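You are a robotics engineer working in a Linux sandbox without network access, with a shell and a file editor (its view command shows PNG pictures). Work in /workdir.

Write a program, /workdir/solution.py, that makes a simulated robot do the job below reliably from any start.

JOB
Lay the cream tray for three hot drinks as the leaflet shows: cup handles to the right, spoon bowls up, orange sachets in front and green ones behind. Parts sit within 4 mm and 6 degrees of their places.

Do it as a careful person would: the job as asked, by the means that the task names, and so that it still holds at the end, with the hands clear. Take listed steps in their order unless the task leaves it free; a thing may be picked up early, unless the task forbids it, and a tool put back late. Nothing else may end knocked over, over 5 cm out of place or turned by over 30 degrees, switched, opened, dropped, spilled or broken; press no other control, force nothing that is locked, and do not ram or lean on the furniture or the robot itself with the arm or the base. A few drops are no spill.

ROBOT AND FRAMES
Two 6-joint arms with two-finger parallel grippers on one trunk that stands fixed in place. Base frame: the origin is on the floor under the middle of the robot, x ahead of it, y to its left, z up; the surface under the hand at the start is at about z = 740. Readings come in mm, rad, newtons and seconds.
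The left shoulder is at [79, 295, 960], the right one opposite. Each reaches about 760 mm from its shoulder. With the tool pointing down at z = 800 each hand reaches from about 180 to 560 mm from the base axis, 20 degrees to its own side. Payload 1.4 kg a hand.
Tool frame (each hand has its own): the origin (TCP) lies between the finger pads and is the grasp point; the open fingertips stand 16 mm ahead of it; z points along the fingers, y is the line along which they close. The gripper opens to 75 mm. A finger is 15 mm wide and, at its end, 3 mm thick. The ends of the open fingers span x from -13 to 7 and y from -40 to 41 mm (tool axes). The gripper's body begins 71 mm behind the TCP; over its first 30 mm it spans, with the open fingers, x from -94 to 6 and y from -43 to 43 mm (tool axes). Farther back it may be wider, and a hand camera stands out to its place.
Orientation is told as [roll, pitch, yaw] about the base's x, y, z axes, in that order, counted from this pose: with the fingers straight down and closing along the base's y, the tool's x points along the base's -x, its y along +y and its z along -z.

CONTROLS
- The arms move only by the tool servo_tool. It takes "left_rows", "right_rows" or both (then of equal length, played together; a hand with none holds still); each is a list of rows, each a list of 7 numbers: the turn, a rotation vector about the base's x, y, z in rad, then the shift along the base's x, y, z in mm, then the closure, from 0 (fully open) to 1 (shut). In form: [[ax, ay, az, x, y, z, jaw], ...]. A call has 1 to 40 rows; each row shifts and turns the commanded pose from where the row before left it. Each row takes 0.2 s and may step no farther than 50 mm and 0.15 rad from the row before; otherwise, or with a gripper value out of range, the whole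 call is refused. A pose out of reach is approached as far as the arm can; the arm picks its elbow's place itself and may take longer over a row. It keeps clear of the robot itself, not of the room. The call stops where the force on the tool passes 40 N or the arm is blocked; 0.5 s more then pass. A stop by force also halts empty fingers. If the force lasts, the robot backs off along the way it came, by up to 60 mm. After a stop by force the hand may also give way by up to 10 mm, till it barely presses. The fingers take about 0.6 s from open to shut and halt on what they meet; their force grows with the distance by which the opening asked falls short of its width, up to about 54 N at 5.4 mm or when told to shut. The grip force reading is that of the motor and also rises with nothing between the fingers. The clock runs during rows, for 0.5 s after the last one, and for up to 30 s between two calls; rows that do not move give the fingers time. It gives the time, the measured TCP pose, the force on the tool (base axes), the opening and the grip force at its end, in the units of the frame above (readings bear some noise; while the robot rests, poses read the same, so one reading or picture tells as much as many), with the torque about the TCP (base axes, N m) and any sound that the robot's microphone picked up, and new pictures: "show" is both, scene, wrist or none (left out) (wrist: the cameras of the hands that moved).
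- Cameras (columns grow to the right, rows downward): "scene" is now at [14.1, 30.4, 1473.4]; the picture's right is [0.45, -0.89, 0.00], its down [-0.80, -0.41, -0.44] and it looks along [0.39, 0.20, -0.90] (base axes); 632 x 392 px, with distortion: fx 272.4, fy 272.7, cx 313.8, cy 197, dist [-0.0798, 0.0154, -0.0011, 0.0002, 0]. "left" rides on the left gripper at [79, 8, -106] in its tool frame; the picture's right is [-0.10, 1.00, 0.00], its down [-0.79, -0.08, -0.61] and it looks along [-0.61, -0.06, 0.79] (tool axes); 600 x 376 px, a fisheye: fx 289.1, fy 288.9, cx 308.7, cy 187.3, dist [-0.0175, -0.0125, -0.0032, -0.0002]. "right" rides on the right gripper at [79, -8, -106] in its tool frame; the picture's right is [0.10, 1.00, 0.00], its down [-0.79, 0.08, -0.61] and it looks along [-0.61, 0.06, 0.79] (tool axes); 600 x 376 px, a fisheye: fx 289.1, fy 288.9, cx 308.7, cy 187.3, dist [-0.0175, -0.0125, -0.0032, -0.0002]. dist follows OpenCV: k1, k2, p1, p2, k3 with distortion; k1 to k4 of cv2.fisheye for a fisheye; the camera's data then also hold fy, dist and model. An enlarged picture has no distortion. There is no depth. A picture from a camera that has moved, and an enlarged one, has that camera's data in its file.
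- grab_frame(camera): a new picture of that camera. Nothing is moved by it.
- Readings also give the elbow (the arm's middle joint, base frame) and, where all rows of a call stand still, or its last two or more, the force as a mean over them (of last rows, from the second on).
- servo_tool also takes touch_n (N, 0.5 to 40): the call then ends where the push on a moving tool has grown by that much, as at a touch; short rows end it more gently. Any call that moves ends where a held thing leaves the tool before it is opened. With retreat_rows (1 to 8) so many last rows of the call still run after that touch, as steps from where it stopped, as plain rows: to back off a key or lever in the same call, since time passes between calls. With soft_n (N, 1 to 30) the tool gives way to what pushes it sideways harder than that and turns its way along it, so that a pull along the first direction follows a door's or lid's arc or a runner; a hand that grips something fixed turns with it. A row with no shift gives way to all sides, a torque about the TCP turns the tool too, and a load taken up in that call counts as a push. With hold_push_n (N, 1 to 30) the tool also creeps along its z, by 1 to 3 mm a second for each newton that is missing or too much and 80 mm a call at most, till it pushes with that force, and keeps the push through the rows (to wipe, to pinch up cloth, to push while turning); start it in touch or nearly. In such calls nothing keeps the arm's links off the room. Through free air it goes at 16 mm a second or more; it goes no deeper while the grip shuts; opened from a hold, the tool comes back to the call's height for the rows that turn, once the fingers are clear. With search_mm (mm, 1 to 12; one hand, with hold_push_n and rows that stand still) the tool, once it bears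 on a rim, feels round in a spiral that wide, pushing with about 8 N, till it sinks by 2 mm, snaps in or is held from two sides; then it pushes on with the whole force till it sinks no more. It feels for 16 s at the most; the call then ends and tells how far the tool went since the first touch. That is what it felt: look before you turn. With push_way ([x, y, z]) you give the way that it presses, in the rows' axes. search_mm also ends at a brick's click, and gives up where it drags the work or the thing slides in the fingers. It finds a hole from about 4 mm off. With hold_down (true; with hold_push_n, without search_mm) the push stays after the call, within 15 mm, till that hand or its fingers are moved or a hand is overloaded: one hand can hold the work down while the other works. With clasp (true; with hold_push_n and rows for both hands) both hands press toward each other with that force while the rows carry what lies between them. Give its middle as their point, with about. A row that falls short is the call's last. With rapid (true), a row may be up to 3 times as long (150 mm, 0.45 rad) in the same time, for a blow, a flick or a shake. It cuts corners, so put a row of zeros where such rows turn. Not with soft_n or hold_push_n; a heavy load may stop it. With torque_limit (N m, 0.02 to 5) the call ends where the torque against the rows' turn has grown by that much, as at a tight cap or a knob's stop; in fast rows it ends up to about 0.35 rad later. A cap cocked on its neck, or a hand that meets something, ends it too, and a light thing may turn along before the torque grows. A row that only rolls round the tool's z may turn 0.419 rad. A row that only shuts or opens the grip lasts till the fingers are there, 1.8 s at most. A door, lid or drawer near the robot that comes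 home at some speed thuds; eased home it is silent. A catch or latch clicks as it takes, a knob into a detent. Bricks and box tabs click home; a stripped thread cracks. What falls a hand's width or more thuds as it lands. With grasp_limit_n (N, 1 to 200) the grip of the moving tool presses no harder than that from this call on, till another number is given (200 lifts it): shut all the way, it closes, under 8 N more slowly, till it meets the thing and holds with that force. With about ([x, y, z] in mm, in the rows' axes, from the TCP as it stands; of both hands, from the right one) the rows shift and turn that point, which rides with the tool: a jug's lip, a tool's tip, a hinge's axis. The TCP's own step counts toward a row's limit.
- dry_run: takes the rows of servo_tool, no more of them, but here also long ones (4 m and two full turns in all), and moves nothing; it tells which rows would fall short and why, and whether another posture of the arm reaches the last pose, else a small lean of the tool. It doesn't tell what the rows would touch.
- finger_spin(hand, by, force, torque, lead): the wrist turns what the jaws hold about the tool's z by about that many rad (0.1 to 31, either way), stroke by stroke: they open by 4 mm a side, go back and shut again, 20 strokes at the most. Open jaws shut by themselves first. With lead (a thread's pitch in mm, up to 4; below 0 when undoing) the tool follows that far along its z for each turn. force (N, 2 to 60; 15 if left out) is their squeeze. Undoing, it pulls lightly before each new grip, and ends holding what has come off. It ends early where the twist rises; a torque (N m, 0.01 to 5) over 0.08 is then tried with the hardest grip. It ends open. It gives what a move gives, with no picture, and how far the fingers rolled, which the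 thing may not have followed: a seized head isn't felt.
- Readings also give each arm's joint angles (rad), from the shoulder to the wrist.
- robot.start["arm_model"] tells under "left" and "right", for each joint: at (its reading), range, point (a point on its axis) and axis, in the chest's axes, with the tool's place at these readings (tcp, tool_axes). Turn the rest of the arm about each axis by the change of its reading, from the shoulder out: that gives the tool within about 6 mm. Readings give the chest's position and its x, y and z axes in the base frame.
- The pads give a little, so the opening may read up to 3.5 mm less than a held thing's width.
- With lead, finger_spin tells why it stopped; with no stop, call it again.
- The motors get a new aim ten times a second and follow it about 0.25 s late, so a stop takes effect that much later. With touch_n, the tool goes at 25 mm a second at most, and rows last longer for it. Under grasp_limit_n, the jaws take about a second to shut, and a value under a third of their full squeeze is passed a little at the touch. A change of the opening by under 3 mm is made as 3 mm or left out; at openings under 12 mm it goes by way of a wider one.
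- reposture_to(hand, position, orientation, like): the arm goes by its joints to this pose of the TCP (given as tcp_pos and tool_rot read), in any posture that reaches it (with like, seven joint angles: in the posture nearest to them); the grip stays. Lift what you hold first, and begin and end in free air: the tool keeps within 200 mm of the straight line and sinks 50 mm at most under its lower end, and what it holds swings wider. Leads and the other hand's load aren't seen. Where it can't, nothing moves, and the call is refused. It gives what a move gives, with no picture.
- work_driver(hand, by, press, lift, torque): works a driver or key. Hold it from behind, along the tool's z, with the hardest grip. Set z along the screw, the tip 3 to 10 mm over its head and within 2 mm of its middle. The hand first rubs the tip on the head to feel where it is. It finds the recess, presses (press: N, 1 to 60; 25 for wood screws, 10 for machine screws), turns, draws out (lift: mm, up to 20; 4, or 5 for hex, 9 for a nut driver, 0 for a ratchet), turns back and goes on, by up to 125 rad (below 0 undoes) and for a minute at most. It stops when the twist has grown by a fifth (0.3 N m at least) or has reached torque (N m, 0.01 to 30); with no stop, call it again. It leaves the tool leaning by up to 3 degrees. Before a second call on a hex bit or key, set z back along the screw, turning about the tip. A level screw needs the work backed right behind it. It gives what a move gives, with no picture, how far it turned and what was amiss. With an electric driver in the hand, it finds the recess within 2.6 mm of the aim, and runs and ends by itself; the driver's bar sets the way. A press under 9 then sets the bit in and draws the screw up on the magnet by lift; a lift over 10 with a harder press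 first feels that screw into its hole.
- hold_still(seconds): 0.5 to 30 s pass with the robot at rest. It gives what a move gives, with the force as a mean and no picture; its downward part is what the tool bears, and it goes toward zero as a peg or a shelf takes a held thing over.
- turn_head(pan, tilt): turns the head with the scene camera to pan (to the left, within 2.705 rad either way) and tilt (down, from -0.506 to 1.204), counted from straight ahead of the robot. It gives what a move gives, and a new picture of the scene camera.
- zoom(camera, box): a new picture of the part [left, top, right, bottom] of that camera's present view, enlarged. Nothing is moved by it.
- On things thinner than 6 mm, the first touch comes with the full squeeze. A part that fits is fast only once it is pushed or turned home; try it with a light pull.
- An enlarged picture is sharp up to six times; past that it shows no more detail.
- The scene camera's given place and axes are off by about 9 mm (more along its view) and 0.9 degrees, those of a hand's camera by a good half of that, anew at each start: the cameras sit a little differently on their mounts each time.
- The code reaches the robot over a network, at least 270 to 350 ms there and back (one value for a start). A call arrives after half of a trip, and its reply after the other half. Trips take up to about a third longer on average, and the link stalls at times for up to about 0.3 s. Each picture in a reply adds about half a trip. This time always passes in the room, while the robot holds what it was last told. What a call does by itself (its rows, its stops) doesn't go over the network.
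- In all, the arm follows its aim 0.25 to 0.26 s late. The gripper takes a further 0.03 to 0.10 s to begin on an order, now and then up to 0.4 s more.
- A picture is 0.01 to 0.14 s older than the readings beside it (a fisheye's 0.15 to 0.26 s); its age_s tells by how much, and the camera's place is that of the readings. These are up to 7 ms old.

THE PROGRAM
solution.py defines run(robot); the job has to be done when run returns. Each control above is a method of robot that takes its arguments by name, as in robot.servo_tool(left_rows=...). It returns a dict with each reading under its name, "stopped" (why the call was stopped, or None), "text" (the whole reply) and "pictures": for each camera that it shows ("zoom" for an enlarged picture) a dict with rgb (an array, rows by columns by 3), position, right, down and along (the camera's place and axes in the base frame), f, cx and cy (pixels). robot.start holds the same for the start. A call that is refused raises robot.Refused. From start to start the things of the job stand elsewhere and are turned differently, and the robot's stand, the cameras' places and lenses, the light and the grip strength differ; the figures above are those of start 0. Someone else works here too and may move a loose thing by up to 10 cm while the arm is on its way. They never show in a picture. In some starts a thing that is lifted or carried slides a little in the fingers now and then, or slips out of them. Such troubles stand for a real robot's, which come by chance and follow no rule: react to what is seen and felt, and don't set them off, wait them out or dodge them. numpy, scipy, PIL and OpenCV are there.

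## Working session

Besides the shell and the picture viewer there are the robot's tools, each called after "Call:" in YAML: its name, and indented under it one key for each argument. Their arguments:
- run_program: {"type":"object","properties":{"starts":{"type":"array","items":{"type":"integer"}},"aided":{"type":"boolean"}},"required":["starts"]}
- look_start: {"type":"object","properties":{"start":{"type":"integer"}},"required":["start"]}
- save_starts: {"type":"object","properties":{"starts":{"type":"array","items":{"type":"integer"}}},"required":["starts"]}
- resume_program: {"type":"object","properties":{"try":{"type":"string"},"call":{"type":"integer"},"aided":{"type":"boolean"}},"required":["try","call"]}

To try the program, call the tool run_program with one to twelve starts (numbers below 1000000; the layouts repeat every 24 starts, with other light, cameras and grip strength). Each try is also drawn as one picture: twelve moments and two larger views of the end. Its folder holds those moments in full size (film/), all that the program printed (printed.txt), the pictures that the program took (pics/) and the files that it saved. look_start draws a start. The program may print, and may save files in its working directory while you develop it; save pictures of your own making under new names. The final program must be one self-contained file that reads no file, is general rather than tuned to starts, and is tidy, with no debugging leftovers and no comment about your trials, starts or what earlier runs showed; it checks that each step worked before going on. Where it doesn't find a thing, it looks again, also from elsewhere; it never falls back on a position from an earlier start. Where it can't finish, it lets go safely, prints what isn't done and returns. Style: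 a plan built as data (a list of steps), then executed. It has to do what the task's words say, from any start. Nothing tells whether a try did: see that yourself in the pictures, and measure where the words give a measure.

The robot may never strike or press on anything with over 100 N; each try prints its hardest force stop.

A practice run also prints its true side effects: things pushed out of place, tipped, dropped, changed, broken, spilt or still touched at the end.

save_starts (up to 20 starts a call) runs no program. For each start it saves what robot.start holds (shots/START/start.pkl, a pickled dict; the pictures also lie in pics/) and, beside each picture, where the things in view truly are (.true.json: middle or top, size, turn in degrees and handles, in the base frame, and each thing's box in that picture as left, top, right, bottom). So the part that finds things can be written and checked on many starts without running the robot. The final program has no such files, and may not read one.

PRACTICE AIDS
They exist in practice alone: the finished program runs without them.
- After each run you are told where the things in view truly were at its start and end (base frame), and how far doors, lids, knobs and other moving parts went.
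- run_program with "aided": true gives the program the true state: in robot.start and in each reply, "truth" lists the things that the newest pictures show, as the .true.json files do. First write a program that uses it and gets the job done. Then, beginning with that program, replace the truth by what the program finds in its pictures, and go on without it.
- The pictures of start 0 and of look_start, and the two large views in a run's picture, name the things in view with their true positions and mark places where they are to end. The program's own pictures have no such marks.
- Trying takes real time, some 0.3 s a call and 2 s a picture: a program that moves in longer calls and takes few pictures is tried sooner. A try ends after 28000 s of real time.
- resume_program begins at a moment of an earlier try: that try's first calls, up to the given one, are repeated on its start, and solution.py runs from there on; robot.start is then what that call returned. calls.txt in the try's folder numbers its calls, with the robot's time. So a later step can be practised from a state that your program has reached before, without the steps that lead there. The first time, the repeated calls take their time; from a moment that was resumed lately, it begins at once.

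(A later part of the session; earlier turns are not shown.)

```bash
cd /workdir; cat src/e_world.py
```

```text
# ------------------------------------------------------------------ what the robot knows of its table

WORK_AREA = np.array([[180.0, -580.0], [820.0, 880.0]])
PLATE_FRONT, PLATE_TOP = 163.5, 860.0      # the plate that carries the arms
HEAD_POSES = ((0.3, 1.0), (0.1, 0.9), (0.6, 0.9))      # pan and tilt
NOWHERE = shift(z=-3000)
HEAD_CAMERA_SPREAD = (9, 9, 12, 1, 1, 1)
STEADY = (1e-3,) * 6
FOUND, FOUND_LEVEL = (10, 10, 4, 8, 8, 8), (8, 8, 0.3, 0.1, 0.1, 5)
TRAY_DRIFT = (0.5, 0.5, 1e-3, 1e-3, 1e-3, 0.15)
SEEN_FROM_AFAR = (2.5, 2.5, 2.0, 1.0, 1.0, 2.0)
SLIDING = np.array([1, 0, 1, 0, 1, 0])      # the ways in which a thing can slide between the fingers
SEEN_WELL, SEEN_IN_PART, BORNE_OUT = 25, 18, 0.5
CREAM = np.array([1.0, 0.98, 0.88])


def spread(deviations):
    return np.diag(np.square(deviations, dtype=float))


def anywhere(points):
    return np.ones(points.shape[:-1])


def shaded(points, eye, spheres):
    """Which of the points lie behind one of the spheres; those round the eye itself do not count."""
    ranges = np.linalg.norm(points - eye, axis=1, keepdims=True)
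    centres, radii = spheres[:, :3] - eye, spheres[:, 3]
    distances = np.linalg.norm(centres, axis=1)
    ahead = (points - eye) / ranges @ centres.T
    crossed = (distances ** 2 - ahead ** 2 < radii ** 2) & (ahead > 0) & (ahead < ranges + radii)
    return crossed[:, distances > radii + 15].any(1)


@dataclass(eq=False)
class Thing:
    """A thing whose pose is kept in the frame of its support, so that it moves along with that."""
    name: str
    shape: Shape
    colour: int = ANY
    local: np.ndarray = None
    covariance: np.ndarray = None
    support: "Thing" = None
    last: np.ndarray = None     # its pose when it was lost
    backdrop: list = ()         # the head's pictures from when it was last seen standing

    @property
    def lost(self):
        return self.pose[2, 3] < 0

    @property
    def fallen(self):
        return tilt_of(self.pose) > 50

    @property
    def grasps(self):
        """Its shape's grasps and, if it has fallen over, those from above."""
        up = self.pose[2, :3]
        low = turn(Z, np.arctan2(-up[1], -up[0]) / DEG) @ self.shape.low_grasps
        return np.vstack([self.shape.grasps, low]) if self.fallen else self.shape.grasps

    @property
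    def lift(self):
        """How far it has to be lifted to be clear of all that stands round it."""
        return max(self.shape.lift, self.support.shape.wall if self.support else 0)

    @property
    def frame(self):
        return self.support.pose if self.support else np.eye(4)

    @property
    def pose(self):
        return self.frame @ self.local

    @pose.setter
    def pose(self, T):
        self.local = inverse(self.frame) @ T

    @property
    def level(self):
        return self.support.level + 1 if self.support else 0

    @property
    def solids(self):
        return [solid.moved(self.pose) for solid in self.shape.solids]

    @property
    def middle(self):
        return apply(self.pose, self.shape.middle)

    def put(self, T, deviations, support=None):
        self.support, self.covariance = support, spread(deviations)
        self.pose = T

    def lose(self):
        self.last = self.pose
        self.put(NOWHERE, FOUND)

    def seen(self, T, covariance, doubt=STEADY):
        """Take in a fitted pose; a round thing keeps its turn."""
        if not self.shape.period:
            T = T @ turn(Z, yaw_of(self.pose) - yaw_of(T))
        self.pose, self.covariance = T, covariance + spread(self.shape.drift) + spread(doubt)
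        if not self.shape.flat and tilt_of(T) < 3.0:
            self.pose = upright(*self.middle - self.shape.middle, yaw_of(T))
            keep = np.array([1, 1, 1, 0.3, 0.3, 1])
            self.covariance = self.covariance * np.outer(keep, keep)


class World:
    """The things on the table, placed in the frame of the head camera, and the ways to look at them."""

    def __init__(self, robot, arms):
        self.robot, self.arms, self.things = robot, arms, []
        self.scene = self.tray = None
        self.panorama = []      # the head's latest pictures of the whole table
        self.plate = block(0, 0, PLATE_FRONT + 3, 440, 800, PLATE_TOP + 3)
        self.whites = {}

    def other(self, arm):
        return self.arms[arm is self.arms[0]]

    def load(self, thing):
        """The thing, if there is one, and all that stands on it."""
        return [thing, *(other for other in self.things if other.support is thing)] if thing else []

    def solids(self, but=()):
        return [self.plate] + [solid for thing in self.things if thing not in but for solid in thing.solids]

    def hidden(self, view, points, thing=None):
        """Which of the points lie behind another thing or behind the robot."""
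        eye = view.pose[:3, 3]
        hidden = np.zeros(len(points), bool)
        for solid in self.solids(but=[thing]):
            hidden |= solid.hides(points, eye, 0.3)
        for arm in self.arms:
            own = arm is view.arm
            hidden |= shaded(points, eye, arm.spheres(view.pose @ inverse(arm.mount) if own else None) + [0, 0, 0, 2 - own])
        return hidden

    def outline(self, view, thing):
        edges = thing.shape.edges(apply(inverse(thing.pose), view.pose[:3, 3]), thing.colour)
        edges = edges[view.shows(view.pixels(apply(thing.pose, edges.at)))]
        return edges[~self.hidden(view, apply(thing.pose, edges.at), thing)]

    def fit(self, views, things, reaches, landmarks=(), camera=spread(STEADY), start=None):
        """Fit the first view's camera, with this covariance, and the things to the pictures; landmarks stay put.

        A thing in the hand that took the first view moves with the camera, and within the fingers.
        """
        eye, origin, arm = views[0], views[0].pose, views[0].arm
        poses, frames = [thing.pose for thing in things], [inverse(thing.frame) for thing in things]

        def assume(x):
            eye.pose = nudged(origin, x[:6])
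            for thing, T, frame, delta in zip(things, poses, frames, x[6:].reshape(-1, 6)):
                if arm and thing is arm.held:
                    thing.local = eye.pose @ inverse(arm.mount) @ nudged(np.eye(4), delta) @ arm.first_grip
                else:
                    thing.local = frame @ nudged(T, delta)
        prior = block_diag(camera, *[thing.covariance for thing in things])
        start = None if start is None else np.pad(start, (0, len(prior) - len(start)))
        return fit_edges(list(product(views, [*things, *landmarks])), self.outline, assume, prior, reaches, start)

    def balance(self, view):
        """Learn from the tray's cream floor how white looks to this camera."""
        points = apply(self.tray.pose, [(x, y, TRAY.FLOOR) for x in range(-105, 20, 15) for y in range(-180, 181, 15)])
        points = points[view.shows(view.pixels(points)) & ~self.hidden(view, points, self.tray)]
        if len(points) > 20:
            white = np.median(view.sample(view.pixels(points)), axis=0) / CREAM
            overexposed = white[0] > 250
            self.whites[view.arm] = np.full(3, white.max()) if overexposed else white

    def colours(self, view, pixels):
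        return view.sample(pixels) / self.whites.get(view.arm, 200.0)

    def colour_seen(self, view, thing):
        """How much of what lies just within the thing's outline has its colour."""
        edges = self.outline(view, thing)
        edges = edges[edges.kind == thing.colour].moved(thing.pose)
        if thing.colour == ANY or len(edges) < 5:
            return 1.0
        uv, normal = edge_pixels(view, edges)
        scale = view.focal[0] / norm(thing.middle - view.pose[:3, 3])
        return colour_share(self.colours(view, uv - normal * max(1.8 * scale, 1.5)), thing.colour)

    def zoom(self, point, radius, view=None):
        """An enlarged picture round a point: of the head's camera, or of the one that has just taken this view."""
        view = view or self.scene
        half = min(radius / norm(point - view.pose[:3, 3]) * view.focal[0], view.height / 2)
        middle = np.clip(view.pixels(point), half, np.array([view.width, view.height]) - half)
        box = [float(v) for v in (*middle - half, *middle + half)]
        reply = self.robot.zoom(camera=view.arm.name if view.arm else "scene", box=box)
        return View(reply["pictures"]["zoom"], view.pose, view.arm)

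    def close_up(self, thing):
        return self.zoom(thing.middle, max(1.15 * thing.shape.radius, 165))

    def look_over(self):
        self.panorama = [self.zoom(np.array([400.0, y, MAT]), 440) for y in (480, -150)]

    def open_ground(self, view, thing):
        """A picture that is 1 where nothing that is known stands in the way."""
        v, u = np.mgrid[:view.height:6, :view.width:6]
        rays = view.rays(np.c_[u.ravel(), v.ravel()]) @ view.pose[:3, :3].T
        points = view.pose[:3, 3] + rays * (MAT + 22 - view.pose[2, 3]) / np.minimum(rays[:, 2:], -0.05)
        free = ~self.hidden(view, points, thing).reshape(v.shape)
        return cv2.resize(free.astype(np.float32), (view.width, view.height))

    def novelty(self, thing):
        """A function that tells at points whether the head's pictures have changed since the thing was seen standing."""
        maps = []
        for old, new in zip(thing.backdrop, self.panorama):
            change = cv2.GaussianBlur(np.sqrt(new.rgb) - np.sqrt(old.rgb), (0, 0), 1.3)
            change = np.abs(change - cv2.GaussianBlur(change, (0, 0), 8)).max(-1)
            changed = cv2.dilate(np.float32(change > 5 * np.median(change)), np.ones((3, 3)))
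            maps.append((new, np.maximum(changed, (1 - self.open_ground(new, thing)) / 3)))
        return lambda points: np.min([np.where(view.shows(view.pixels(points)), view.sample(view.pixels(points), image), 1)
                                      for view, image in maps], axis=0)

    def sightings(self, view, thing, area, rests, novelty):
        """Poses within the area at which the thing's outline would suit the picture, with their merits."""
        shape, ground, found = thing.shape, self.open_ground(view, thing), []
        distance = norm(view.pose[:3, 3] - [*np.mean(area, axis=0), MAT])
        step, cell = 4.0, 4.0 * np.clip(distance // 16, 12, 50)
        axis = np.arange(-cell / 2 - step, cell / 2 + step + 0.1, step)
        shifts = np.stack(np.meshgrid(axis, axis, [0]), -1).reshape(-1, 3)
        blur = round(float(np.clip(2.0 * view.focal[0] / distance, 1.2, 3.0)), 1)
        for x, y in product(*[np.arange(low + cell / 2, high + cell / 2, cell) for low, high in area.T]):
            if view.shows(view.pixels(shifts[::7] + [x, y, MAT])).mean() < 0.2:
                continue
            for rest in rests:
                T = shift(x, y, MAT) @ rest
                edges = shape.body(apply(inverse(T), view.pose[:3, 3]), thing.colour).thinned(shape.samples).moved(T)
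                if not len(edges):
                    continue
                uv = view.pixels(edges.at[:, None] + shifts)
                shown = view.sample(uv, ground) * view.shows(uv)
                normal = edge_pixels(view, edges)[1]
                merit = edge_merit(view, uv, normal, edges.kind, blur) * novelty(edges.at[:, None] + shifts)
                merit = edges.weight @ (merit * shown) / np.maximum(edges.weight @ shown, 0.65 * edges.weight.sum())
                peaks = np.flatnonzero((maximum_filter(merit.reshape(len(axis), -1), 5).ravel() == merit) & (merit > 0.05))
                coloured = edges.kind == thing.colour
                if thing.colour != ANY and coloured.any() and len(peaks):
                    within = (uv[:, peaks] - 2 * blur * normal[:, None])[coloured].swapaxes(0, 1)
                    merit[peaks] *= 0.2 + np.minimum(colour_share(self.colours(view, within), thing.colour), 0.6)
                found += [(merit[i], view, pose(shifts[i]) @ T) for i in peaks]
        return found

    def face(self, view, thing):
        """Turn a round thing so that its handle or its tubes suit the picture."""
        trials = []
        for yaw in np.arange(0, thing.shape.period, 4.0):
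            T = thing.pose @ turn(Z, yaw)
            marks = thing.shape.marks(apply(inverse(T), view.pose[:3, 3]), thing.colour)
            if marks is None:
                return
            if len(marks):
                uv, normal = edge_pixels(view, marks.moved(T))
                merit = edge_merit(view, uv[:, None], normal, marks.kind, 1.2)[:, 0] * view.shows(uv)
                trials.append((merit.sum() / (len(marks) + 10), yaw))
        if trials:
            thing.pose = thing.pose @ turn(Z, max(trials)[1])

    def quality(self, view, thing, fit):
        return fit.support(thing) * min(1, fit.seen(thing) / SEEN_WELL, 2.5 * self.colour_seen(view, thing))

    def pin_down(self, view, thing):
        """Fit a thing whose pose is known only roughly, from several beginnings. Returns how good the best fit is."""
        rough, best = thing.pose, (0.0, thing.pose, thing.covariance)
        doubt = spread(FOUND if thing.shape.tips else FOUND_LEVEL)
        beginnings = [(0, 0, 0, 0, 0), (4, 0, 0, 0, 0), (-4, 0, 0, 0, 0), (0, 4, 0, 0, 0), (0, -4, 0, 0, 0)]
        if thing.shape.tips:
            beginnings += [(0, 0, 0, 11, 0), (0, 0, 0, -11, 0), (0, 0, 0, 0, 11), (0, 0, 0, 0, -11)]
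        for delta in beginnings:
            thing.pose, thing.covariance = rough, doubt
            start = nudged(pose(thing.middle), [*delta, 0]) @ inverse(pose(thing.middle)) @ rough
            self.fit([view], [thing], WIDE[:3], start=np.r_[np.zeros(6), difference(start, rough)])
            self.face(view, thing)
            fit = self.fit([view], [thing], WIDE[1:])
            merit = self.quality(view, thing, fit)
            if merit > best[0]:
                best = merit, thing.pose, fit.covariance[6:, 6:]
            if merit > 0.85:
                break
        thing.pose, thing.covariance = best[1:]
        return best[0]

    def has_room(self, thing, T):
        return all(solid.distance(apply(T, thing.shape.middle)) > -6 for solid in self.solids(but=[thing]))

    def candidates(self, thing, views, area, rests, novelty=anywhere):
        """The few likeliest poses of the thing, each with the view that shows it."""
        thing.pose, chosen = NOWHERE, []
        found = sorted((s for view in views for s in self.sightings(view, thing, area, rests, novelty)), key=lambda s: -s[0])
        for merit, view, T in found:
            core = apply(T, thing.shape.middle)
            if len(chosen) == 4 or merit < 0.6 * found[0][0] and chosen:
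                break
            if all(norm(core - c) > 25 for c, _, _ in chosen) and self.has_room(thing, T):
                chosen.append((core, view, T))
        return [candidate[1:] for candidate in chosen]

    def search(self, thing, views, area=WORK_AREA, least=BORNE_OUT):
        """Look for a lost thing all over the area. Returns whether it was found with at least this quality.

        Many edges look like a fallen thing's, so one counts only where the picture has changed.
        """
        best, tiers = (least, NOWHERE, thing.covariance), [(rests, anywhere) for rests in thing.shape.rests]
        tiers += [(thing.shape.falls, self.novelty(thing))] if thing.shape.falls and thing.backdrop else []
        for view, T, novelty in ((*c, novelty) for rests, novelty in tiers for c in self.candidates(thing, views, area, rests, novelty)):
            thing.pose = T
            view = view if view.arm else self.close_up(thing)
            quality = self.pin_down(view, thing) * self.has_room(thing, thing.pose)
            if quality:
                quality *= min(1, 1.5 * novelty(apply(thing.pose, self.outline(view, thing).at)).mean())
            note("sighting", thing.name, T[:3, 3], tilt_of(T), round(quality, 2))
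            best = max(best, (quality, thing.pose, thing.covariance), key=lambda b: b[0])
            if quality > 0.7:
                break
        thing.pose = best[1]
        if not thing.lost:
            thing.seen(best[1], best[2], SEEN_FROM_AFAR if thing.shape.tips else np.multiply(SEEN_FROM_AFAR, [1, 1, 1, .1, .1, .3]))
        return not thing.lost

    def search_at(self, thing, places):
        """Look for a lost thing at these places. Returns the best fit's quality, pose and support; it stays lost."""
        best = 0.0, NOWHERE, None
        for place in places:
            thing.put(place.nearest(thing.last), FOUND, place.support)
            view = self.close_up(thing)
            fit, thing.pose = self.best_fit([view], thing, WIDE, (3, 3, 0.5, 3, 3, 12))
            quality = self.quality(view, thing, fit)
            note("  sought at", thing.name, thing.pose[:3, 3], quality)
            best = max(best, (quality, thing.pose, place.support), key=lambda b: b[0])
        thing.put(NOWHERE, FOUND)
        return best

    def agreement(self, thing, hand_views=()):
        """How well the latest pictures bear out the pose that the thing is believed to have; 1 if they do not show it."""
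        view, before = max([*self.panorama, *hand_views], key=lambda view: len(self.outline(view, thing))), (thing.local, thing.covariance)
        for again in (False, True):
            view = self.close_up(thing) if again and not view.arm else view
            thing.covariance = spread((2, 2, 1, 1, 1, 2) if thing.shape.tips else (1, 1, 0.3, 0.1, 0.1, 0.3))
            fit = self.fit([view], [thing], NEAR)
            thing.local, thing.covariance = before
            note("doubt", thing.name, fit.support(thing), fit.seen(thing))
            if fit.seen(thing) < SEEN_WELL or fit.support(thing) >= BORNE_OUT:
                break
        return fit.support(thing) if fit.seen(thing) >= SEEN_WELL else 1.0

    def best_fit(self, views, thing, reaches, deviations):
        """The best of the fits from several beginnings, and its pose."""
        before, attempts = (thing.local, thing.covariance), []
        for start in self.starts(thing, views):
            thing.local, thing.covariance = start, spread(deviations)
            fit = self.fit(views, [thing], reaches)
            attempts.append((fit.support(thing) - 2.5 * bool(attempts) / max(fit.seen(thing), 1), fit, thing.pose))
        thing.local, thing.covariance = before
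        return max(attempts, key=lambda attempt: attempt[0])[1:]

    def measure(self, thing, hand_views=()):
        """Fit a thing, and what stands on it, to a close picture of the head camera and to any of a hand's."""
        views, load = [self.zoom(thing.middle, 125), *hand_views], self.load(thing)
        for each in load:
            fit, T = self.best_fit(views, each, WIDE if hand_views else WIDE[1:], FOUND if each.fallen else each.shape.settling)
            if fit.seen(each) >= SEEN_IN_PART and fit.support(each) > BORNE_OUT - 0.1 * bool(hand_views):
                each.seen(T, fit.covariance[6:, 6:])
                for view in hand_views if each is thing else ():
                    self.fit([view], [], NEAR, [thing], spread(REST_SPREAD))
            note("measure", each, fit)
        record(self, views[0], views[1:], load, [each.pose for each in load])

    def starts(self, thing, views):
        """The believed pose of a thing on its support, and others that a fit would not reach from there."""
        believed, shape = thing.local, thing.shape
        starts = [believed @ wobble for wobble in (np.eye(4), *shape.wobbles)]
        if thing.fallen:
            sight = unit(thing.middle - views[0].pose[:3, 3])
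            starts = [pose(far * sight) @ believed @ turn(Z, roll) for far in (0, -9, 9, 18) for roll in (0, 180)[:1 + shape.slim]]
        elif shape.slim and thing.last is not None:     # one that has been lost may have got turned about
            starts.append(believed @ turn(Z, 180))
        elif not shape.flat and shape.period and len(self.load(thing)) == 1:
            self.face(views[0], thing)
            starts.append(thing.local)
            thing.local = believed
        return starts

    def find_tray(self):
        """Find the tray, and by it the true pose of the head camera."""
        tray = Thing("tray", TRAY)
        for pan, tilt in HEAD_POSES:
            self.scene = View(self.robot.turn_head(pan=pan, tilt=tilt)["pictures"]["scene"])
            self.look_over()
            for _, T in (c for rests in TRAY.rests for c in self.candidates(tray, self.panorama, WORK_AREA, rests)):
                tray.put(T, (30, 30, 0.1, 0.02, 0.02, 4))
                view = self.close_up(tray)
                fit = self.fit([view], [tray], VERY_WIDE + WIDE, camera=spread(HEAD_CAMERA_SPREAD))
                if fit.support(tray) > 0.6:
                    self.scene.pose, self.tray = view.pose, tray
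                    tray.covariance = spread(TRAY_DRIFT)
                    self.things.append(tray)
                    self.balance(view)
                    return
        raise Trouble("the tray is not in view")

    def find_plate(self):
        """The robot's plate hides the front of the table. Its edge is the first change outward from its plain top."""
        view = self.zoom(np.array([PLATE_FRONT, 0, PLATE_TOP]), 260)
        x, y = np.meshgrid(np.arange(-36.0, 36), np.arange(-200.0, 201, 8))
        colours = view.sample(view.pixels(np.stack([x + PLATE_FRONT, y, np.full_like(x, PLATE_TOP)], -1)))
        colours = cv2.blur(colours, (1, 3))
        change = edge_strength(colours[:, :-4], colours[:, 4:], np.full(len(y), ANY))
        slope, offset = siegelslopes(x[0, 3 + (change > 0.045).argmax(1)], y[:, 0])
        self.plate = self.plate.moved(upright(offset, 0, 0, -slope / DEG))
        note("plate", offset, -slope / DEG)

    def expect(self, name, shape, colour):
        """A thing that is yet to be found."""
        self.things.append(Thing(name, shape, colour, self.tray.pose))
        self.things[-1].lose()
        return self.things[-1]

    def add(self, name, shape, support, local):
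        thing = Thing(name, shape, ANY, local, spread((1.5, 1.5, 0.2, 0.5, 1.5, 1.5)), support)
        self.things.append(thing)
        return thing

    def find_sachets(self, box):
        """Read the colour that stands in each slot of the supply box."""
        box.shape = BOX
        sachets = [self.add("sachet", SACHET, box, shift(x, y, BOX.FLOOR)) for x, y in slot_places(0, 0)]
        view = self.close_up(box)
        band = np.array([(-3, y, z) for y in np.linspace(-25, 25, 11) for z in (72, 75, 78)])
        for sachet in sachets:
            seen = self.colours(view, view.pixels(apply(sachet.pose, band)))
            colour = max(("orange", "purple", "green"), key=lambda name: colour_share(seen, COLOURS[name]))
            sachet.name, sachet.colour = colour + " sachet", COLOURS[colour]
            note(colour, colour_share(seen, sachet.colour))
        self.fit([view], [box, *sachets], WIDE[1:])

    def find_spoons(self, stand):
        spoons = [self.add("spoon", SPOON, stand, shift(x, 0, STAND.FLOOR)) for x in STAND.HOLES]
        self.fit([self.close_up(stand)], [stand, *spoons], WIDE[1:])

    def hand_view(self, arm):
        picture = arm.play_rows([], show="wrist")["pictures"][arm.name]
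        return View(picture, arm.tool @ arm.mount, arm)

    def look_at_fingers(self, view):
        """Learn how the camera sits on the hand. Returns whether the picture shows that."""
        arm = view.arm
        fingers, mount = Thing("fingers", Fingers(arm.width), local=np.eye(4)), arm.mount
        edges, fits = fingers.shape.body(None, ANY), []

        def assume(x):
            view.pose = nudged(mount, x)
        for depth in (0, 6, -6, 12, -12, 18, -18, 24, -24):
            start = np.r_[depth * mount[:3, 2], 0, 0, 0]
            assume(start)
            start[:3] -= 0.42 * mount[:3, :2] @ best_shift(view, edges, 36)
            fits.append(fit_edges([(view, fingers)], lambda *_: edges, assume, arm.covariance[MOUNT, MOUNT], WIDE, start))
            if fits[-1].support(fingers) > 0.85:
                break
        fit = max(fits, key=lambda fit: fit.support(fingers))
        note("fingers", fit.x, len(fits), fit.support(fingers))
        if fit.support(fingers) > 0.7:
            arm.learn(np.eye(len(arm.errors))[MOUNT], fit.x, fit.covariance)
        view.pose = arm.tool @ arm.mount
        return fit.support(fingers) > 0.7

    def look(self, arm, things=(), helpers=(), extra=(), view=None):
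        """Fit the hand, these things and what it holds to a picture of its camera and any of the head's.

        Helpers are fitted too but need not show. Returns the things that the pictures do not bear out; unless there
        are none, nothing is learnt.
        """
        view, tray = view or self.hand_view(arm), self.tray
        things = [*things, *([arm.held] if arm.held else [])]
        loose = [*things, *helpers, tray]
        camera, jacobian = arm.camera_belief()
        doubt = jacobian @ arm.covariance @ jacobian.T
        before, attempts = [(thing.local, thing.covariance) for thing in loose], []
        for boldly in (False, True):
            view.pose, start = camera, np.zeros(6 + 6 * len(loose))
            tray.covariance = spread(TRAY_DRIFT if extra else STEADY)
            if arm.held:
                arm.held.covariance = spread(arm.held.shape.play)
                start[6 * len(things):6 * len(things) + 6] = difference(arm.grip @ inverse(arm.first_grip), np.eye(4))
            if boldly:
                self.guess_shifts([view, *extra], things, start)
            fit = self.fit([view, *extra], loose, VERY_WIDE if boldly else WIDE, camera=doubt, start=start)
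            supports = {thing: fit.support(thing) for thing in (*things, tray) if fit.seen(thing) >= (200 if thing is tray else 10)}
            known = list(supports.values()) or [0]
            attempts.append((np.mean(known) - 0.05 * boldly, fit, supports, view.pose, [thing.pose for thing in loose]))
            for thing, state in zip(loose, before):
                thing.local, thing.covariance = state
            if min(known) > 0.65:
                break
        _, fit, supports, view.pose, poses = max(attempts, key=lambda attempt: attempt[0])
        note("look", arm, fit, things, len(attempts))
        record(self, view, extra, loose, poses)
        missed = [thing for thing, support in supports.items() if support < 0.42]
        if missed:
            return missed
        for i, (thing, T) in sorted(enumerate(zip(loose, poses), 1), key=lambda entry: entry[1][0].level):
            part = slice(6 * i, 6 * i + 6)
            if thing is arm.held:
                arm.grip = arm.mount @ inverse(view.pose) @ T
                if extra or norm(fit.x[part] / thing.shape.play) > 3:
                    arm.first_grip = nudged(np.eye(4), fit.x[part] * (SLIDING if thing.shape.flat else 1)) @ arm.first_grip
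            elif thing in supports or fit.support(thing) > BORNE_OUT:
                thing.seen(T, fit.covariance[part, part])
        arm.learn(jacobian, fit.x[:6], fit.covariance[:6, :6])
        return []

    def guess_shifts(self, views, things, start):
        """Where a fit from the believed poses fails, begin it from the best shift of each outline in the pictures."""
        arm, moves = views[0].arm, {}
        for i, thing in sorted(enumerate([self.tray, *things]), key=lambda entry: entry[1].level):
            view, edges = max(((view, self.outline(view, thing)) for view in views[:None if i else 1]), key=lambda v: len(v[1]))
            if len(edges) < (10 if i else 80):
                continue
            edges = edges.moved(thing.pose)
            middle, centre = view.pixels(edges.at).mean(0), edges.at.mean(0)
            seen, expected = view.rays([middle + best_shift(view, edges, 22 if i else 40), middle]) @ view.pose[:3, :3].T
            seen = rotvec_matrix(start[3:6] * DEG * (view is views[0])) @ seen
            move = norm(centre - view.pose[:3, 3]) * (seen - expected) - moves.get(thing.support, 0)
            if i == 0:
                start[3:6] = np.cross(seen, expected) / DEG
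            elif thing is arm.held:
                start[6 * i:6 * i + 3] += move @ arm.tool[:3, :3] * SLIDING[:3]
                thing.covariance = spread(thing.shape.play * (1 + 3 * SLIDING if thing.shape.flat else np.full(6, 3)))
            elif thing.shape.flat and thing.support:
                start[6 * i + 3:6 * i + 6] = np.clip(np.cross(Z, move) / max(centre[2] - thing.pose[2, 3], 40) / DEG, -8, 8)
                thing.covariance = thing.covariance + 4 * spread(thing.shape.settling)
            else:
                start[6 * i:6 * i + 3] = moves[thing] = move
                thing.covariance = thing.covariance + spread((6, 6, 2, 3, 3, 4) if thing.shape.tips else (6, 6, 0, 0, 0, 2))
```

```bash
cd /workdir; cat src/f_plan.py
```

```text
# ------------------------------------------------------------------ choosing grasps and ways

TRUNK = drum(70, 860, 1600, -20, 0)
HOVER, ROOMY = 24.0, 20.0
MEETING_SPOTS = [(x, y, MAT + z) for x in (340, 400) for y in (-90, -30, 30, 90) for z in (170, 230)]
MEETING_TURNS = Rotation.from_euler("ZYZ", list(product(range(0, 360, 20), range(10, 100, 20), range(0, 360, 20))),
                                    degrees=True).as_matrix()


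@dataclass(eq=False)
class Place:
    """Where a thing is to stand: on what, at which pose in that one's frame, and under how high a rim."""
    support: Thing
    pose: np.ndarray
    rim: float = 0.0
    lift: float = 35.0      # how far above it the thing is clear of all that stands round it
    period: float = 0.0     # the turn after which it is right again; 0 if any turn is

    def poses(self):
        return self.support.pose @ self.pose @ np.array([turn(Z, yaw) for yaw in np.arange(0, 360, self.period or 15.0)])

    def nearest(self, T):
        """The one of its poses that is turned most like this one."""
        return min(self.poses(), key=lambda seat: norm(difference(seat, T)[3:]))

    def error(self, thing):
        """By how many mm and degrees the thing is off."""
        T = inverse(self.support.pose @ self.pose) @ thing.pose
        twist = abs(wrap(yaw_of(T), self.period)) if self.period else 0.0
        return norm(apply(T, thing.shape.middle) - thing.shape.middle), float(np.hypot(tilt_of(T), twist))

    def holds(self, thing):
        """Whether the thing stands here, however badly."""
        return self.error(thing)[0] < 14

    def receive(self, thing):
        """A thing that is let go here comes to stand at a known height, unless it hangs on the rim."""
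        frame = self.support.pose @ self.pose
        T = inverse(frame) @ thing.pose
        if thing.shape.flat:
            thing.put(frame @ turn(Z, yaw_of(T)), (1.5, 1.5, 0.3, 3, 3, 3), self.support)
        else:
            thing.put(thing.pose, (1.5, 1.5, 1.5, 2, 2, 2), self.support)

    def seat(self, thing):
        """A thing that is seen to stand flat here is at a known height."""
        frame = self.support.pose @ self.pose
        T = inverse(frame) @ thing.pose
        if not thing.shape.flat and tilt_of(T) < 3 and abs(T[2, 3]) < 2.5:
            thing.put(frame @ upright(*T[:2, 3], 0, yaw_of(T)), (0.5, 0.5, 0.1, 0.1, 0.1, 2), self.support)


@dataclass(eq=False)
class Move:
    """One arm takes a thing with this grasp, and the thing goes to the goal, if need be through the other hand."""
    cost: float
    thing: Thing
    arm: Arm = None
    grasp: np.ndarray = None
    goal: Place = None
    passed: bool = False
    in_place: Style = None      # if the thing is only set right where it stands: how the hand comes and goes

    def __lt__(self, other):
        return self.cost < other.cost


class Room:
    """The solids and spheres that a moving arm has to keep clear of."""

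    def __init__(self, solids, spheres=np.zeros((0, 4)), floor=MAT):
        self.solids, self.spheres, self.floor = solids, spheres, floor

    def clearance(self, spheres):
        """The least gap for each set of spheres (..., n, 4), up to ROOMY mm."""
        flat = spheres.reshape(-1, 4)
        centres, gaps = flat[:, :3], np.minimum(flat[:, 2] - flat[:, 3] - self.floor, ROOMY)
        lows, highs = (centres - flat[:, 3:]).T.copy(), (centres + flat[:, 3:]).T.copy()
        for solid in self.solids:
            reach, near = np.abs(solid.frame[:3, :3]) @ solid.half + ROOMY, slice(None)
            for axis, middle in enumerate(solid.frame[:3, 3]):
                within = (lows[axis, near] < middle + reach[axis]) & (highs[axis, near] > middle - reach[axis])
                near = near[within] if axis else np.flatnonzero(within)
            gaps[near] = np.minimum(gaps[near], solid.distance(centres[near]) - flat[near, 3])
        if len(self.spheres):
            gaps = np.minimum(gaps, (cdist(centres, self.spheres[:, :3]) - self.spheres[:, 3]).min(1) - flat[:, 3])
        return gaps.reshape(spheres.shape[:-1]).min(-1)


def padded_hand(arm, width):
    """The hand's spheres, grown by what is doubtful about their places: more, the farther from the fingertips."""
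    spheres = hand_spheres(width, arm.side)
    spheres[..., 3] += np.clip(-spheres[..., 2] / 25 - 0.5, 0, 4)
    return spheres


def padded_arm(arm, tools):
    return arm.chain.spheres(arm.chain.joints(tools))[..., 1:, :] + [0, 0, 0, 6]


def strain(q):
    """The cost of postures: it grows toward the joints' limits, at last steeply, and is endless beyond them."""
    slack = np.minimum(q - LIMITS[:, 0], LIMITS[:, 1] - q)
    cost = sum(weight * np.maximum(1 - slack / zone, 0) ** 2
               for weight, zone in ((2.5, [.3, .3, .45, .19, .6, .33]), (14, [.1, .1, .16, .07, .1, .07]))).sum(-1)
    return np.where(slack.min(-1) > 0, cost, np.inf)


def crowding(gap):
    return np.where(gap > -1.5, (np.maximum(9 - gap, 0) / 3.2) ** 2 + 3 * np.maximum(2 - gap, 0) ** 2, np.inf)


def raised(tools, height):
    return shift(z=height) @ tools


def leaned(tools, pivots, degrees):
    return pose(pivots) @ turn(Y, -degrees) @ pose(-pivots) @ tools


def lifted(tools, foot, height, style):
    """The tools that have lifted a thing, in this style, off this point."""
    return raised(leaned(tools, foot, style.lean(height)), height)


def backed_off(way, tools, distance, style):
    """The tools moved back out of a grasp, in a direction that is given in their own axes."""
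    return leaned(tools, apply(tools, FINGERTIP * Z), style.lean(distance) - style.lean()) + (
        tools @ pose(way * distance) - tools)


@cache
def beside(giver, grasp, taker, shape):
    """The cost of each of the taker's grasps beside the giver's hand, whose grasp is given as a tuple."""
    grasp = np.reshape(grasp, (4, 4))
    room = Room([], moved_spheres(grasp, padded_hand(giver, shape.clasp(grasp).gap)), -np.inf)
    clasp = shape.clasp(shape.grasps)
    hands = moved_spheres(np.array([shape.grasps, shape.grasps @ pose(30 * clasp.way_in)]), padded_hand(taker, clasp.gap))
    return crowding(0.7 * room.clearance(hands).min(0) - 4) + shape.awkwardness(shape.grasps)


class Planner:
    def __init__(self, world):
        self.world, self.failures = world, []

    def room(self, but, floor=MAT, arm=None):
        return Room([TRUNK, *self.world.solids(but)], *([arm.spheres()] if arm else []), floor=floor)

    def costs(self, arm, shape, poses, grasps, lift, rise, rooms):
        """By the style, the pose and the grasp: the cost of lifting a thing so high and of the open hand's way.

        `rooms` hold what the hand has to keep clear of with the thing and without it.
        """
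        tools, foot, depth = (poses[:, None] @ grasps).reshape(-1, 4, 4), poses[0, :3, 3], shape.depth
        _, first, index = np.unique(np.round(tools.reshape(-1, 16) + 0.0013, 2), axis=0, return_index=True, return_inverse=True)
        tools, clasp = tools[first], shape.clasp(grasps[first % len(grasps)])
        costs = np.full((len(shape.styles), len(tools)), np.inf)
        for i, style in enumerate(shape.styles[:1 if tilt_of(poses[0]) > 50 else None]):
            holding = np.array([lifted(tools, foot, height, style) for height in np.linspace(0, lift, 4)])
            free = np.array([backed_off(clasp.way_in, raised(holding[0], rise), distance, style)
                             for distance in (0, depth / 2, depth, depth + HOVER)])
            cost = strain(arm.angles(np.vstack([holding, free]))).max(0) + style.cost
            cost += (np.arccos(np.clip(-tools[:, 2, 2], -1, 1)) / (35 * DEG)) ** 2
            usable = np.flatnonzero(cost < costs.min(0))
            if len(usable):
                gaps = [rooms[0].clearance(moved_spheres(holding[:, usable], padded_hand(arm, clasp.width[usable]))),
                        rooms[1].clearance(moved_spheres(free[:, usable], padded_hand(arm, clasp.gap[usable]))),
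                        rooms[0].clearance(padded_arm(arm, holding[::3, usable]))]
                costs[i, usable] = cost[usable] + crowding(np.vstack(gaps).min(0))
        return costs[:, index.ravel()].reshape(len(costs), len(poses), len(grasps))

    def taking(self, arm, thing, grasps):
        """Costs by the style, the twist and the grasp."""
        shape, T = thing.shape, thing.pose
        floor = min(MAT, apply(T, shape.skin)[:, 2].min() + 18 * np.sin(tilt_of(T) * DEG) * (not thing.fallen))
        twists = np.array(shape.twists[:None if tilt_of(T) < 8 else 1])[:, None]
        twisting = np.where(shape.turnable(grasps) | (twists == 0), (twists / 20) ** 2, np.inf)
        rooms = self.room(self.world.load(thing), floor), self.room([thing], floor)
        poses = T @ np.array([turn(Z, twist) for twist in twists])
        return self.costs(arm, shape, poses, grasps, thing.lift, 0.0, rooms) + twisting

    def leaving(self, arm, thing, place, grasps):
        """Costs by the style, the place's turn and the grasp."""
        room = self.room(self.world.load(thing))
        return self.costs(arm, thing.shape, place.poses(), grasps, place.lift, thing.shape.rise, (room, room))

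    def reluctance(self, arm, thing, grasps):
        """The cost of grasps that are awkward, or like one with which a move of this thing went wrong."""
        return thing.shape.awkwardness(grasps) + sum(
            3 * np.exp(4 * (np.trace(grasps[:, :3, :3] @ move.grasp[:3, :3].T, axis1=1, axis2=2) - 3))
            for move in self.failures if move.arm is arm and move.thing is thing)

    def adjustment(self, arm, thing, place):
        """The arm's best move that sets a thing right where it stands."""
        shape, rooms = thing.shape, (self.room(self.world.load(thing)), self.room([thing]))
        seat, grasps = place.nearest(thing.pose), shape.grasps
        poses, lift = (seat[None], 0) if shape.flat else (np.array([seat, thing.pose]), shape.depth)
        costs = self.costs(arm, shape, poses, grasps, lift, 0, rooms).max(1) + self.reluctance(arm, thing, grasps)
        if shape.flat:      # a pinch mends nothing that lies in the fingers' plane, and one on the edges no twist
            miss, closing = difference(seat @ pose(shape.middle), thing.pose @ pose(shape.middle)), (seat @ grasps)[:, :3, 1]
            left = np.linalg.norm([*np.cross(closing, miss[:3]).T, closing @ miss[3:] / 1.5, grasps[:, 1, 1] * miss[5]], axis=0)
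            costs += np.where(left < 3.2, left ** 2, np.inf)
        costs = costs[[not style.lean() for style in shape.styles]]
        i, k = np.unravel_index(costs.argmin(), costs.shape)
        return Move(costs[i, k], thing, arm, grasps[k], place, in_place=shape.styles[i])

    def route(self, thing, place, stations):
        """The next move: straight to the place if that goes well, else to a station or through the other hand."""
        arms, shape, grasps = self.world.arms, thing.shape, thing.grasps
        passable, usual = shape.slim or shape.flat and thing.fallen, len(shape.grasps)
        first = np.array([self.taking(arm, thing, grasps).min((0, 1)) + self.reluctance(arm, thing, grasps) for arm in arms])
        last = np.array([self.leaving(arm, thing, place, grasps).min((0, 1)) for arm in arms])
        goals, ends = [place], [last]
        for station in stations if (first + last).min() > 9 else ():
            there = np.full((len(station.poses()), *first.shape), np.inf)
            for i, usable in enumerate(np.isfinite(np.minimum(first, last)) | passable):
                if usable.any():
                    there[:, i, usable] = self.leaving(arms[i], thing, station, grasps[usable]).min(0)
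            for k, costs in enumerate(there):
                turned = replace(station, pose=station.pose @ turn(Z, k * station.period), period=360)
                goals.append(turned if station.period else station)
                second = (costs + last + shape.awkwardness(grasps))[:, :usual].min()
                ends.append(costs + (12 if shape.slim else 5) + min(second, 30 if thing.fallen else np.inf))
        ends = np.array(ends)
        goal, i, k = np.unravel_index((first + ends).argmin(), ends.shape)
        best = Move((first + ends).min(), thing, arms[i], grasps[k], goals[goal])
        for i, (giver, taker) in enumerate((arms, arms[::-1]) if passable and best.cost > 9 else ()):
            onward = ends[:, 1 - i, :usual]
            bounds = [(first[i, k] + (onward + beside(giver, tuple(grasps[k].flat), taker, shape)).min() + 4, k)
                      for k in np.flatnonzero(first[i] + onward.min() < best.cost)]
            for bound, k in sorted(bounds)[:8]:
                if bound < best.cost:
                    cost, j, _ = self.meeting(giver, grasps[k], taker, thing, onward.min(0))
                    best = min(best, Move(first[i, k] + cost + 4, thing, giver, grasps[k], goals[onward[:, j].argmin()], True))
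        return best

    def meeting(self, giver, grasp, taker, thing, costs):
        """The cost, the number of the taker's grasp and the thing's pose in the air for the best way to pass it on."""
        shape, eye, room = thing.shape, self.world.scene.pose[:3, 3], self.room([thing])
        costs = costs + beside(giver, tuple(grasp.flat), taker, shape)
        poses = np.array([pose(spot) @ pose(np.zeros((len(MEETING_TURNS), 3)), MEETING_TURNS) @ pose(-shape.middle)
                          for spot in MEETING_SPOTS]).reshape(-1, 4, 4)

        def effort(arm, grasp):
            tools = poses @ np.array([grasp, grasp @ pose(shape.clasp(grasp).way_in * (shape.depth + HOVER))])[:, None]
            return 0.5 * strain(arm.angles(tools)).max(0) + (1 + tools[0, :, 2, 2]) ** 2
        given = effort(giver, grasp) + 2 * (1 - np.abs((unit(eye - poses[:, :3, 3]) * poses[:, :3, 0]).sum(1)))
        poses, given = poses[np.isfinite(given)], given[np.isfinite(given)]
        best = np.inf, 0, None
        for k in np.argsort(costs)[:5]:
            total = costs[k] + given + effort(taker, shape.grasps[k])
            for i in np.argsort(total)[:40]:
                if total[i] < best[0]:
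                    both = (giver, grasp), (taker, shape.grasps[k])
                    links = [padded_arm(arm, poses[i] @ g) for arm, g in both]
                    hands = [moved_spheres(poses[i] @ g, padded_hand(arm, shape.clasp(g).gap)) for arm, g in both]
                    if min(room.clearance(np.vstack(links + hands) + [0, 0, 0, 10]), Room([], hands[1]).clearance(links[0]),
                           Room([], np.vstack([links[0], hands[0]])).clearance(links[1])) >= ROOMY:
                        hidden = shaded(apply(poses[i], shape.skin), eye, np.vstack(links + hands)).mean()
                        best = min(best, (total[i] + 3 * hidden, k, poses[i]), key=lambda b: b[0])
        return best

    def gauge(self, arm, margin=ROOMY):
        """A function that tells for tool poses how clear the arm is with what it holds, up to the margin."""
        load = self.world.load(arm.held)
        room = self.room(load, arm=self.world.other(arm))
        skins = [np.pad(apply(inverse(arm.tool) @ thing.pose, thing.shape.skin), ((0, 0), (0, 1))) for thing in load]
        hand = np.vstack([padded_hand(arm, arm.width), *skins]) + [0, 0, 0, margin - ROOMY]
        return lambda tools: np.minimum(room.clearance(moved_spheres(tools, hand)), room.clearance(padded_arm(arm, tools)))

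    def way(self, arm, goal, margin=ROOMY):
        """Angles through which the arm can swing to these, clear of everything; a load is carried low."""
        gauge = self.gauge(arm, margin)

        def clearance(q):
            tools = arm.tool_at(q)
            return gauge(tools), tools[..., :3, 3]

        nodes = np.array([arm.q, goal, *self.waypoints(arm, arm.q), *self.waypoints(arm, goal)])
        nodes = np.vstack([nodes[:2], nodes[2:][np.isfinite(strain(nodes[2:]))]])
        gaps, places = clearance(nodes)
        tolls = (ROOMY - gaps) / 2 + bool(arm.held) * np.maximum(places[:, 2] - places[:2, 2].max(), 0) / 100
        keep = (gaps >= min(ROOMY, max(gaps[:2].min() + 5, 10))) | (np.arange(len(nodes)) < 2)
        nodes, gaps, tolls = nodes[keep], gaps[keep], tolls[keep]
        lengths = cdist(nodes * [1, 1, 1, .5, .5, .3], nodes * [1, 1, 1, .5, .5, .3]) + 0.25

        def passable(i, j):
            q = nodes[i] + np.linspace(0, 1, int(14 * lengths[i, j]) + 5)[:, None] * (nodes[j] - nodes[i])
            gap, at = clearance(q)
            ends = [gaps[k] - 2 + 0.12 * np.linalg.norm(at - at[end], axis=1) for k, end in ((i, 0), (j, -1))]
            return (gap >= np.minimum(ROOMY - 2, np.minimum(*ends))).all()

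        queue, reached = [(0.0, 0.0, [0])], set()
        while queue:
            _, length, path = heappop(queue)
            if path[-1] in reached or len(path) > 1 and not passable(*path[-2:]):
                continue
            if path[-1] == 1:
                return nodes[path[1:]]
            reached.add(path[-1])
            for j in set(range(len(nodes))) - reached:
                further = length + lengths[path[-1], j] + (j != 1) * tolls[j]
                heappush(queue, (further + (j != 1) * lengths[j, 1], further, path + [j]))
        raise NoWay(f"no free way for the {arm.name} arm")

    @staticmethod
    def waypoints(arm, q):
        """Postures above, behind, before and beside this one."""
        tool = arm.tool_at(q)
        out = unit((tool[:3, 3] - [60, 300 * arm.side, 0]) * [1, 1, 0])
        poses = [pose(up * Z - back * out) @ tool for up, back in
                 ((25, 0), (50, 0), (90, 0), (140, 0), (40, 30), (80, 50), (130, 70), (180, 120), (110, -60), (0, 50))]
        poses += [tool @ shift(z=-back) for back in (40, 90)] + [shift(35) @ tool, shift(60, 0, 60) @ tool]
        high = [np.r_[q[0] + swerve, shoulder, elbow, wrist, yaw, q[5]] for swerve in (-0.4, 0, 0.4)
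                for shoulder, elbow, wrist, yaw in ((.25, 1.55, 1.34, 1.57), (.45, 1.25, 1.3, 1.57), (.1, 1.6, .9, q[4]))]
        return [*arm.angles(np.array(poses)), *high]
```

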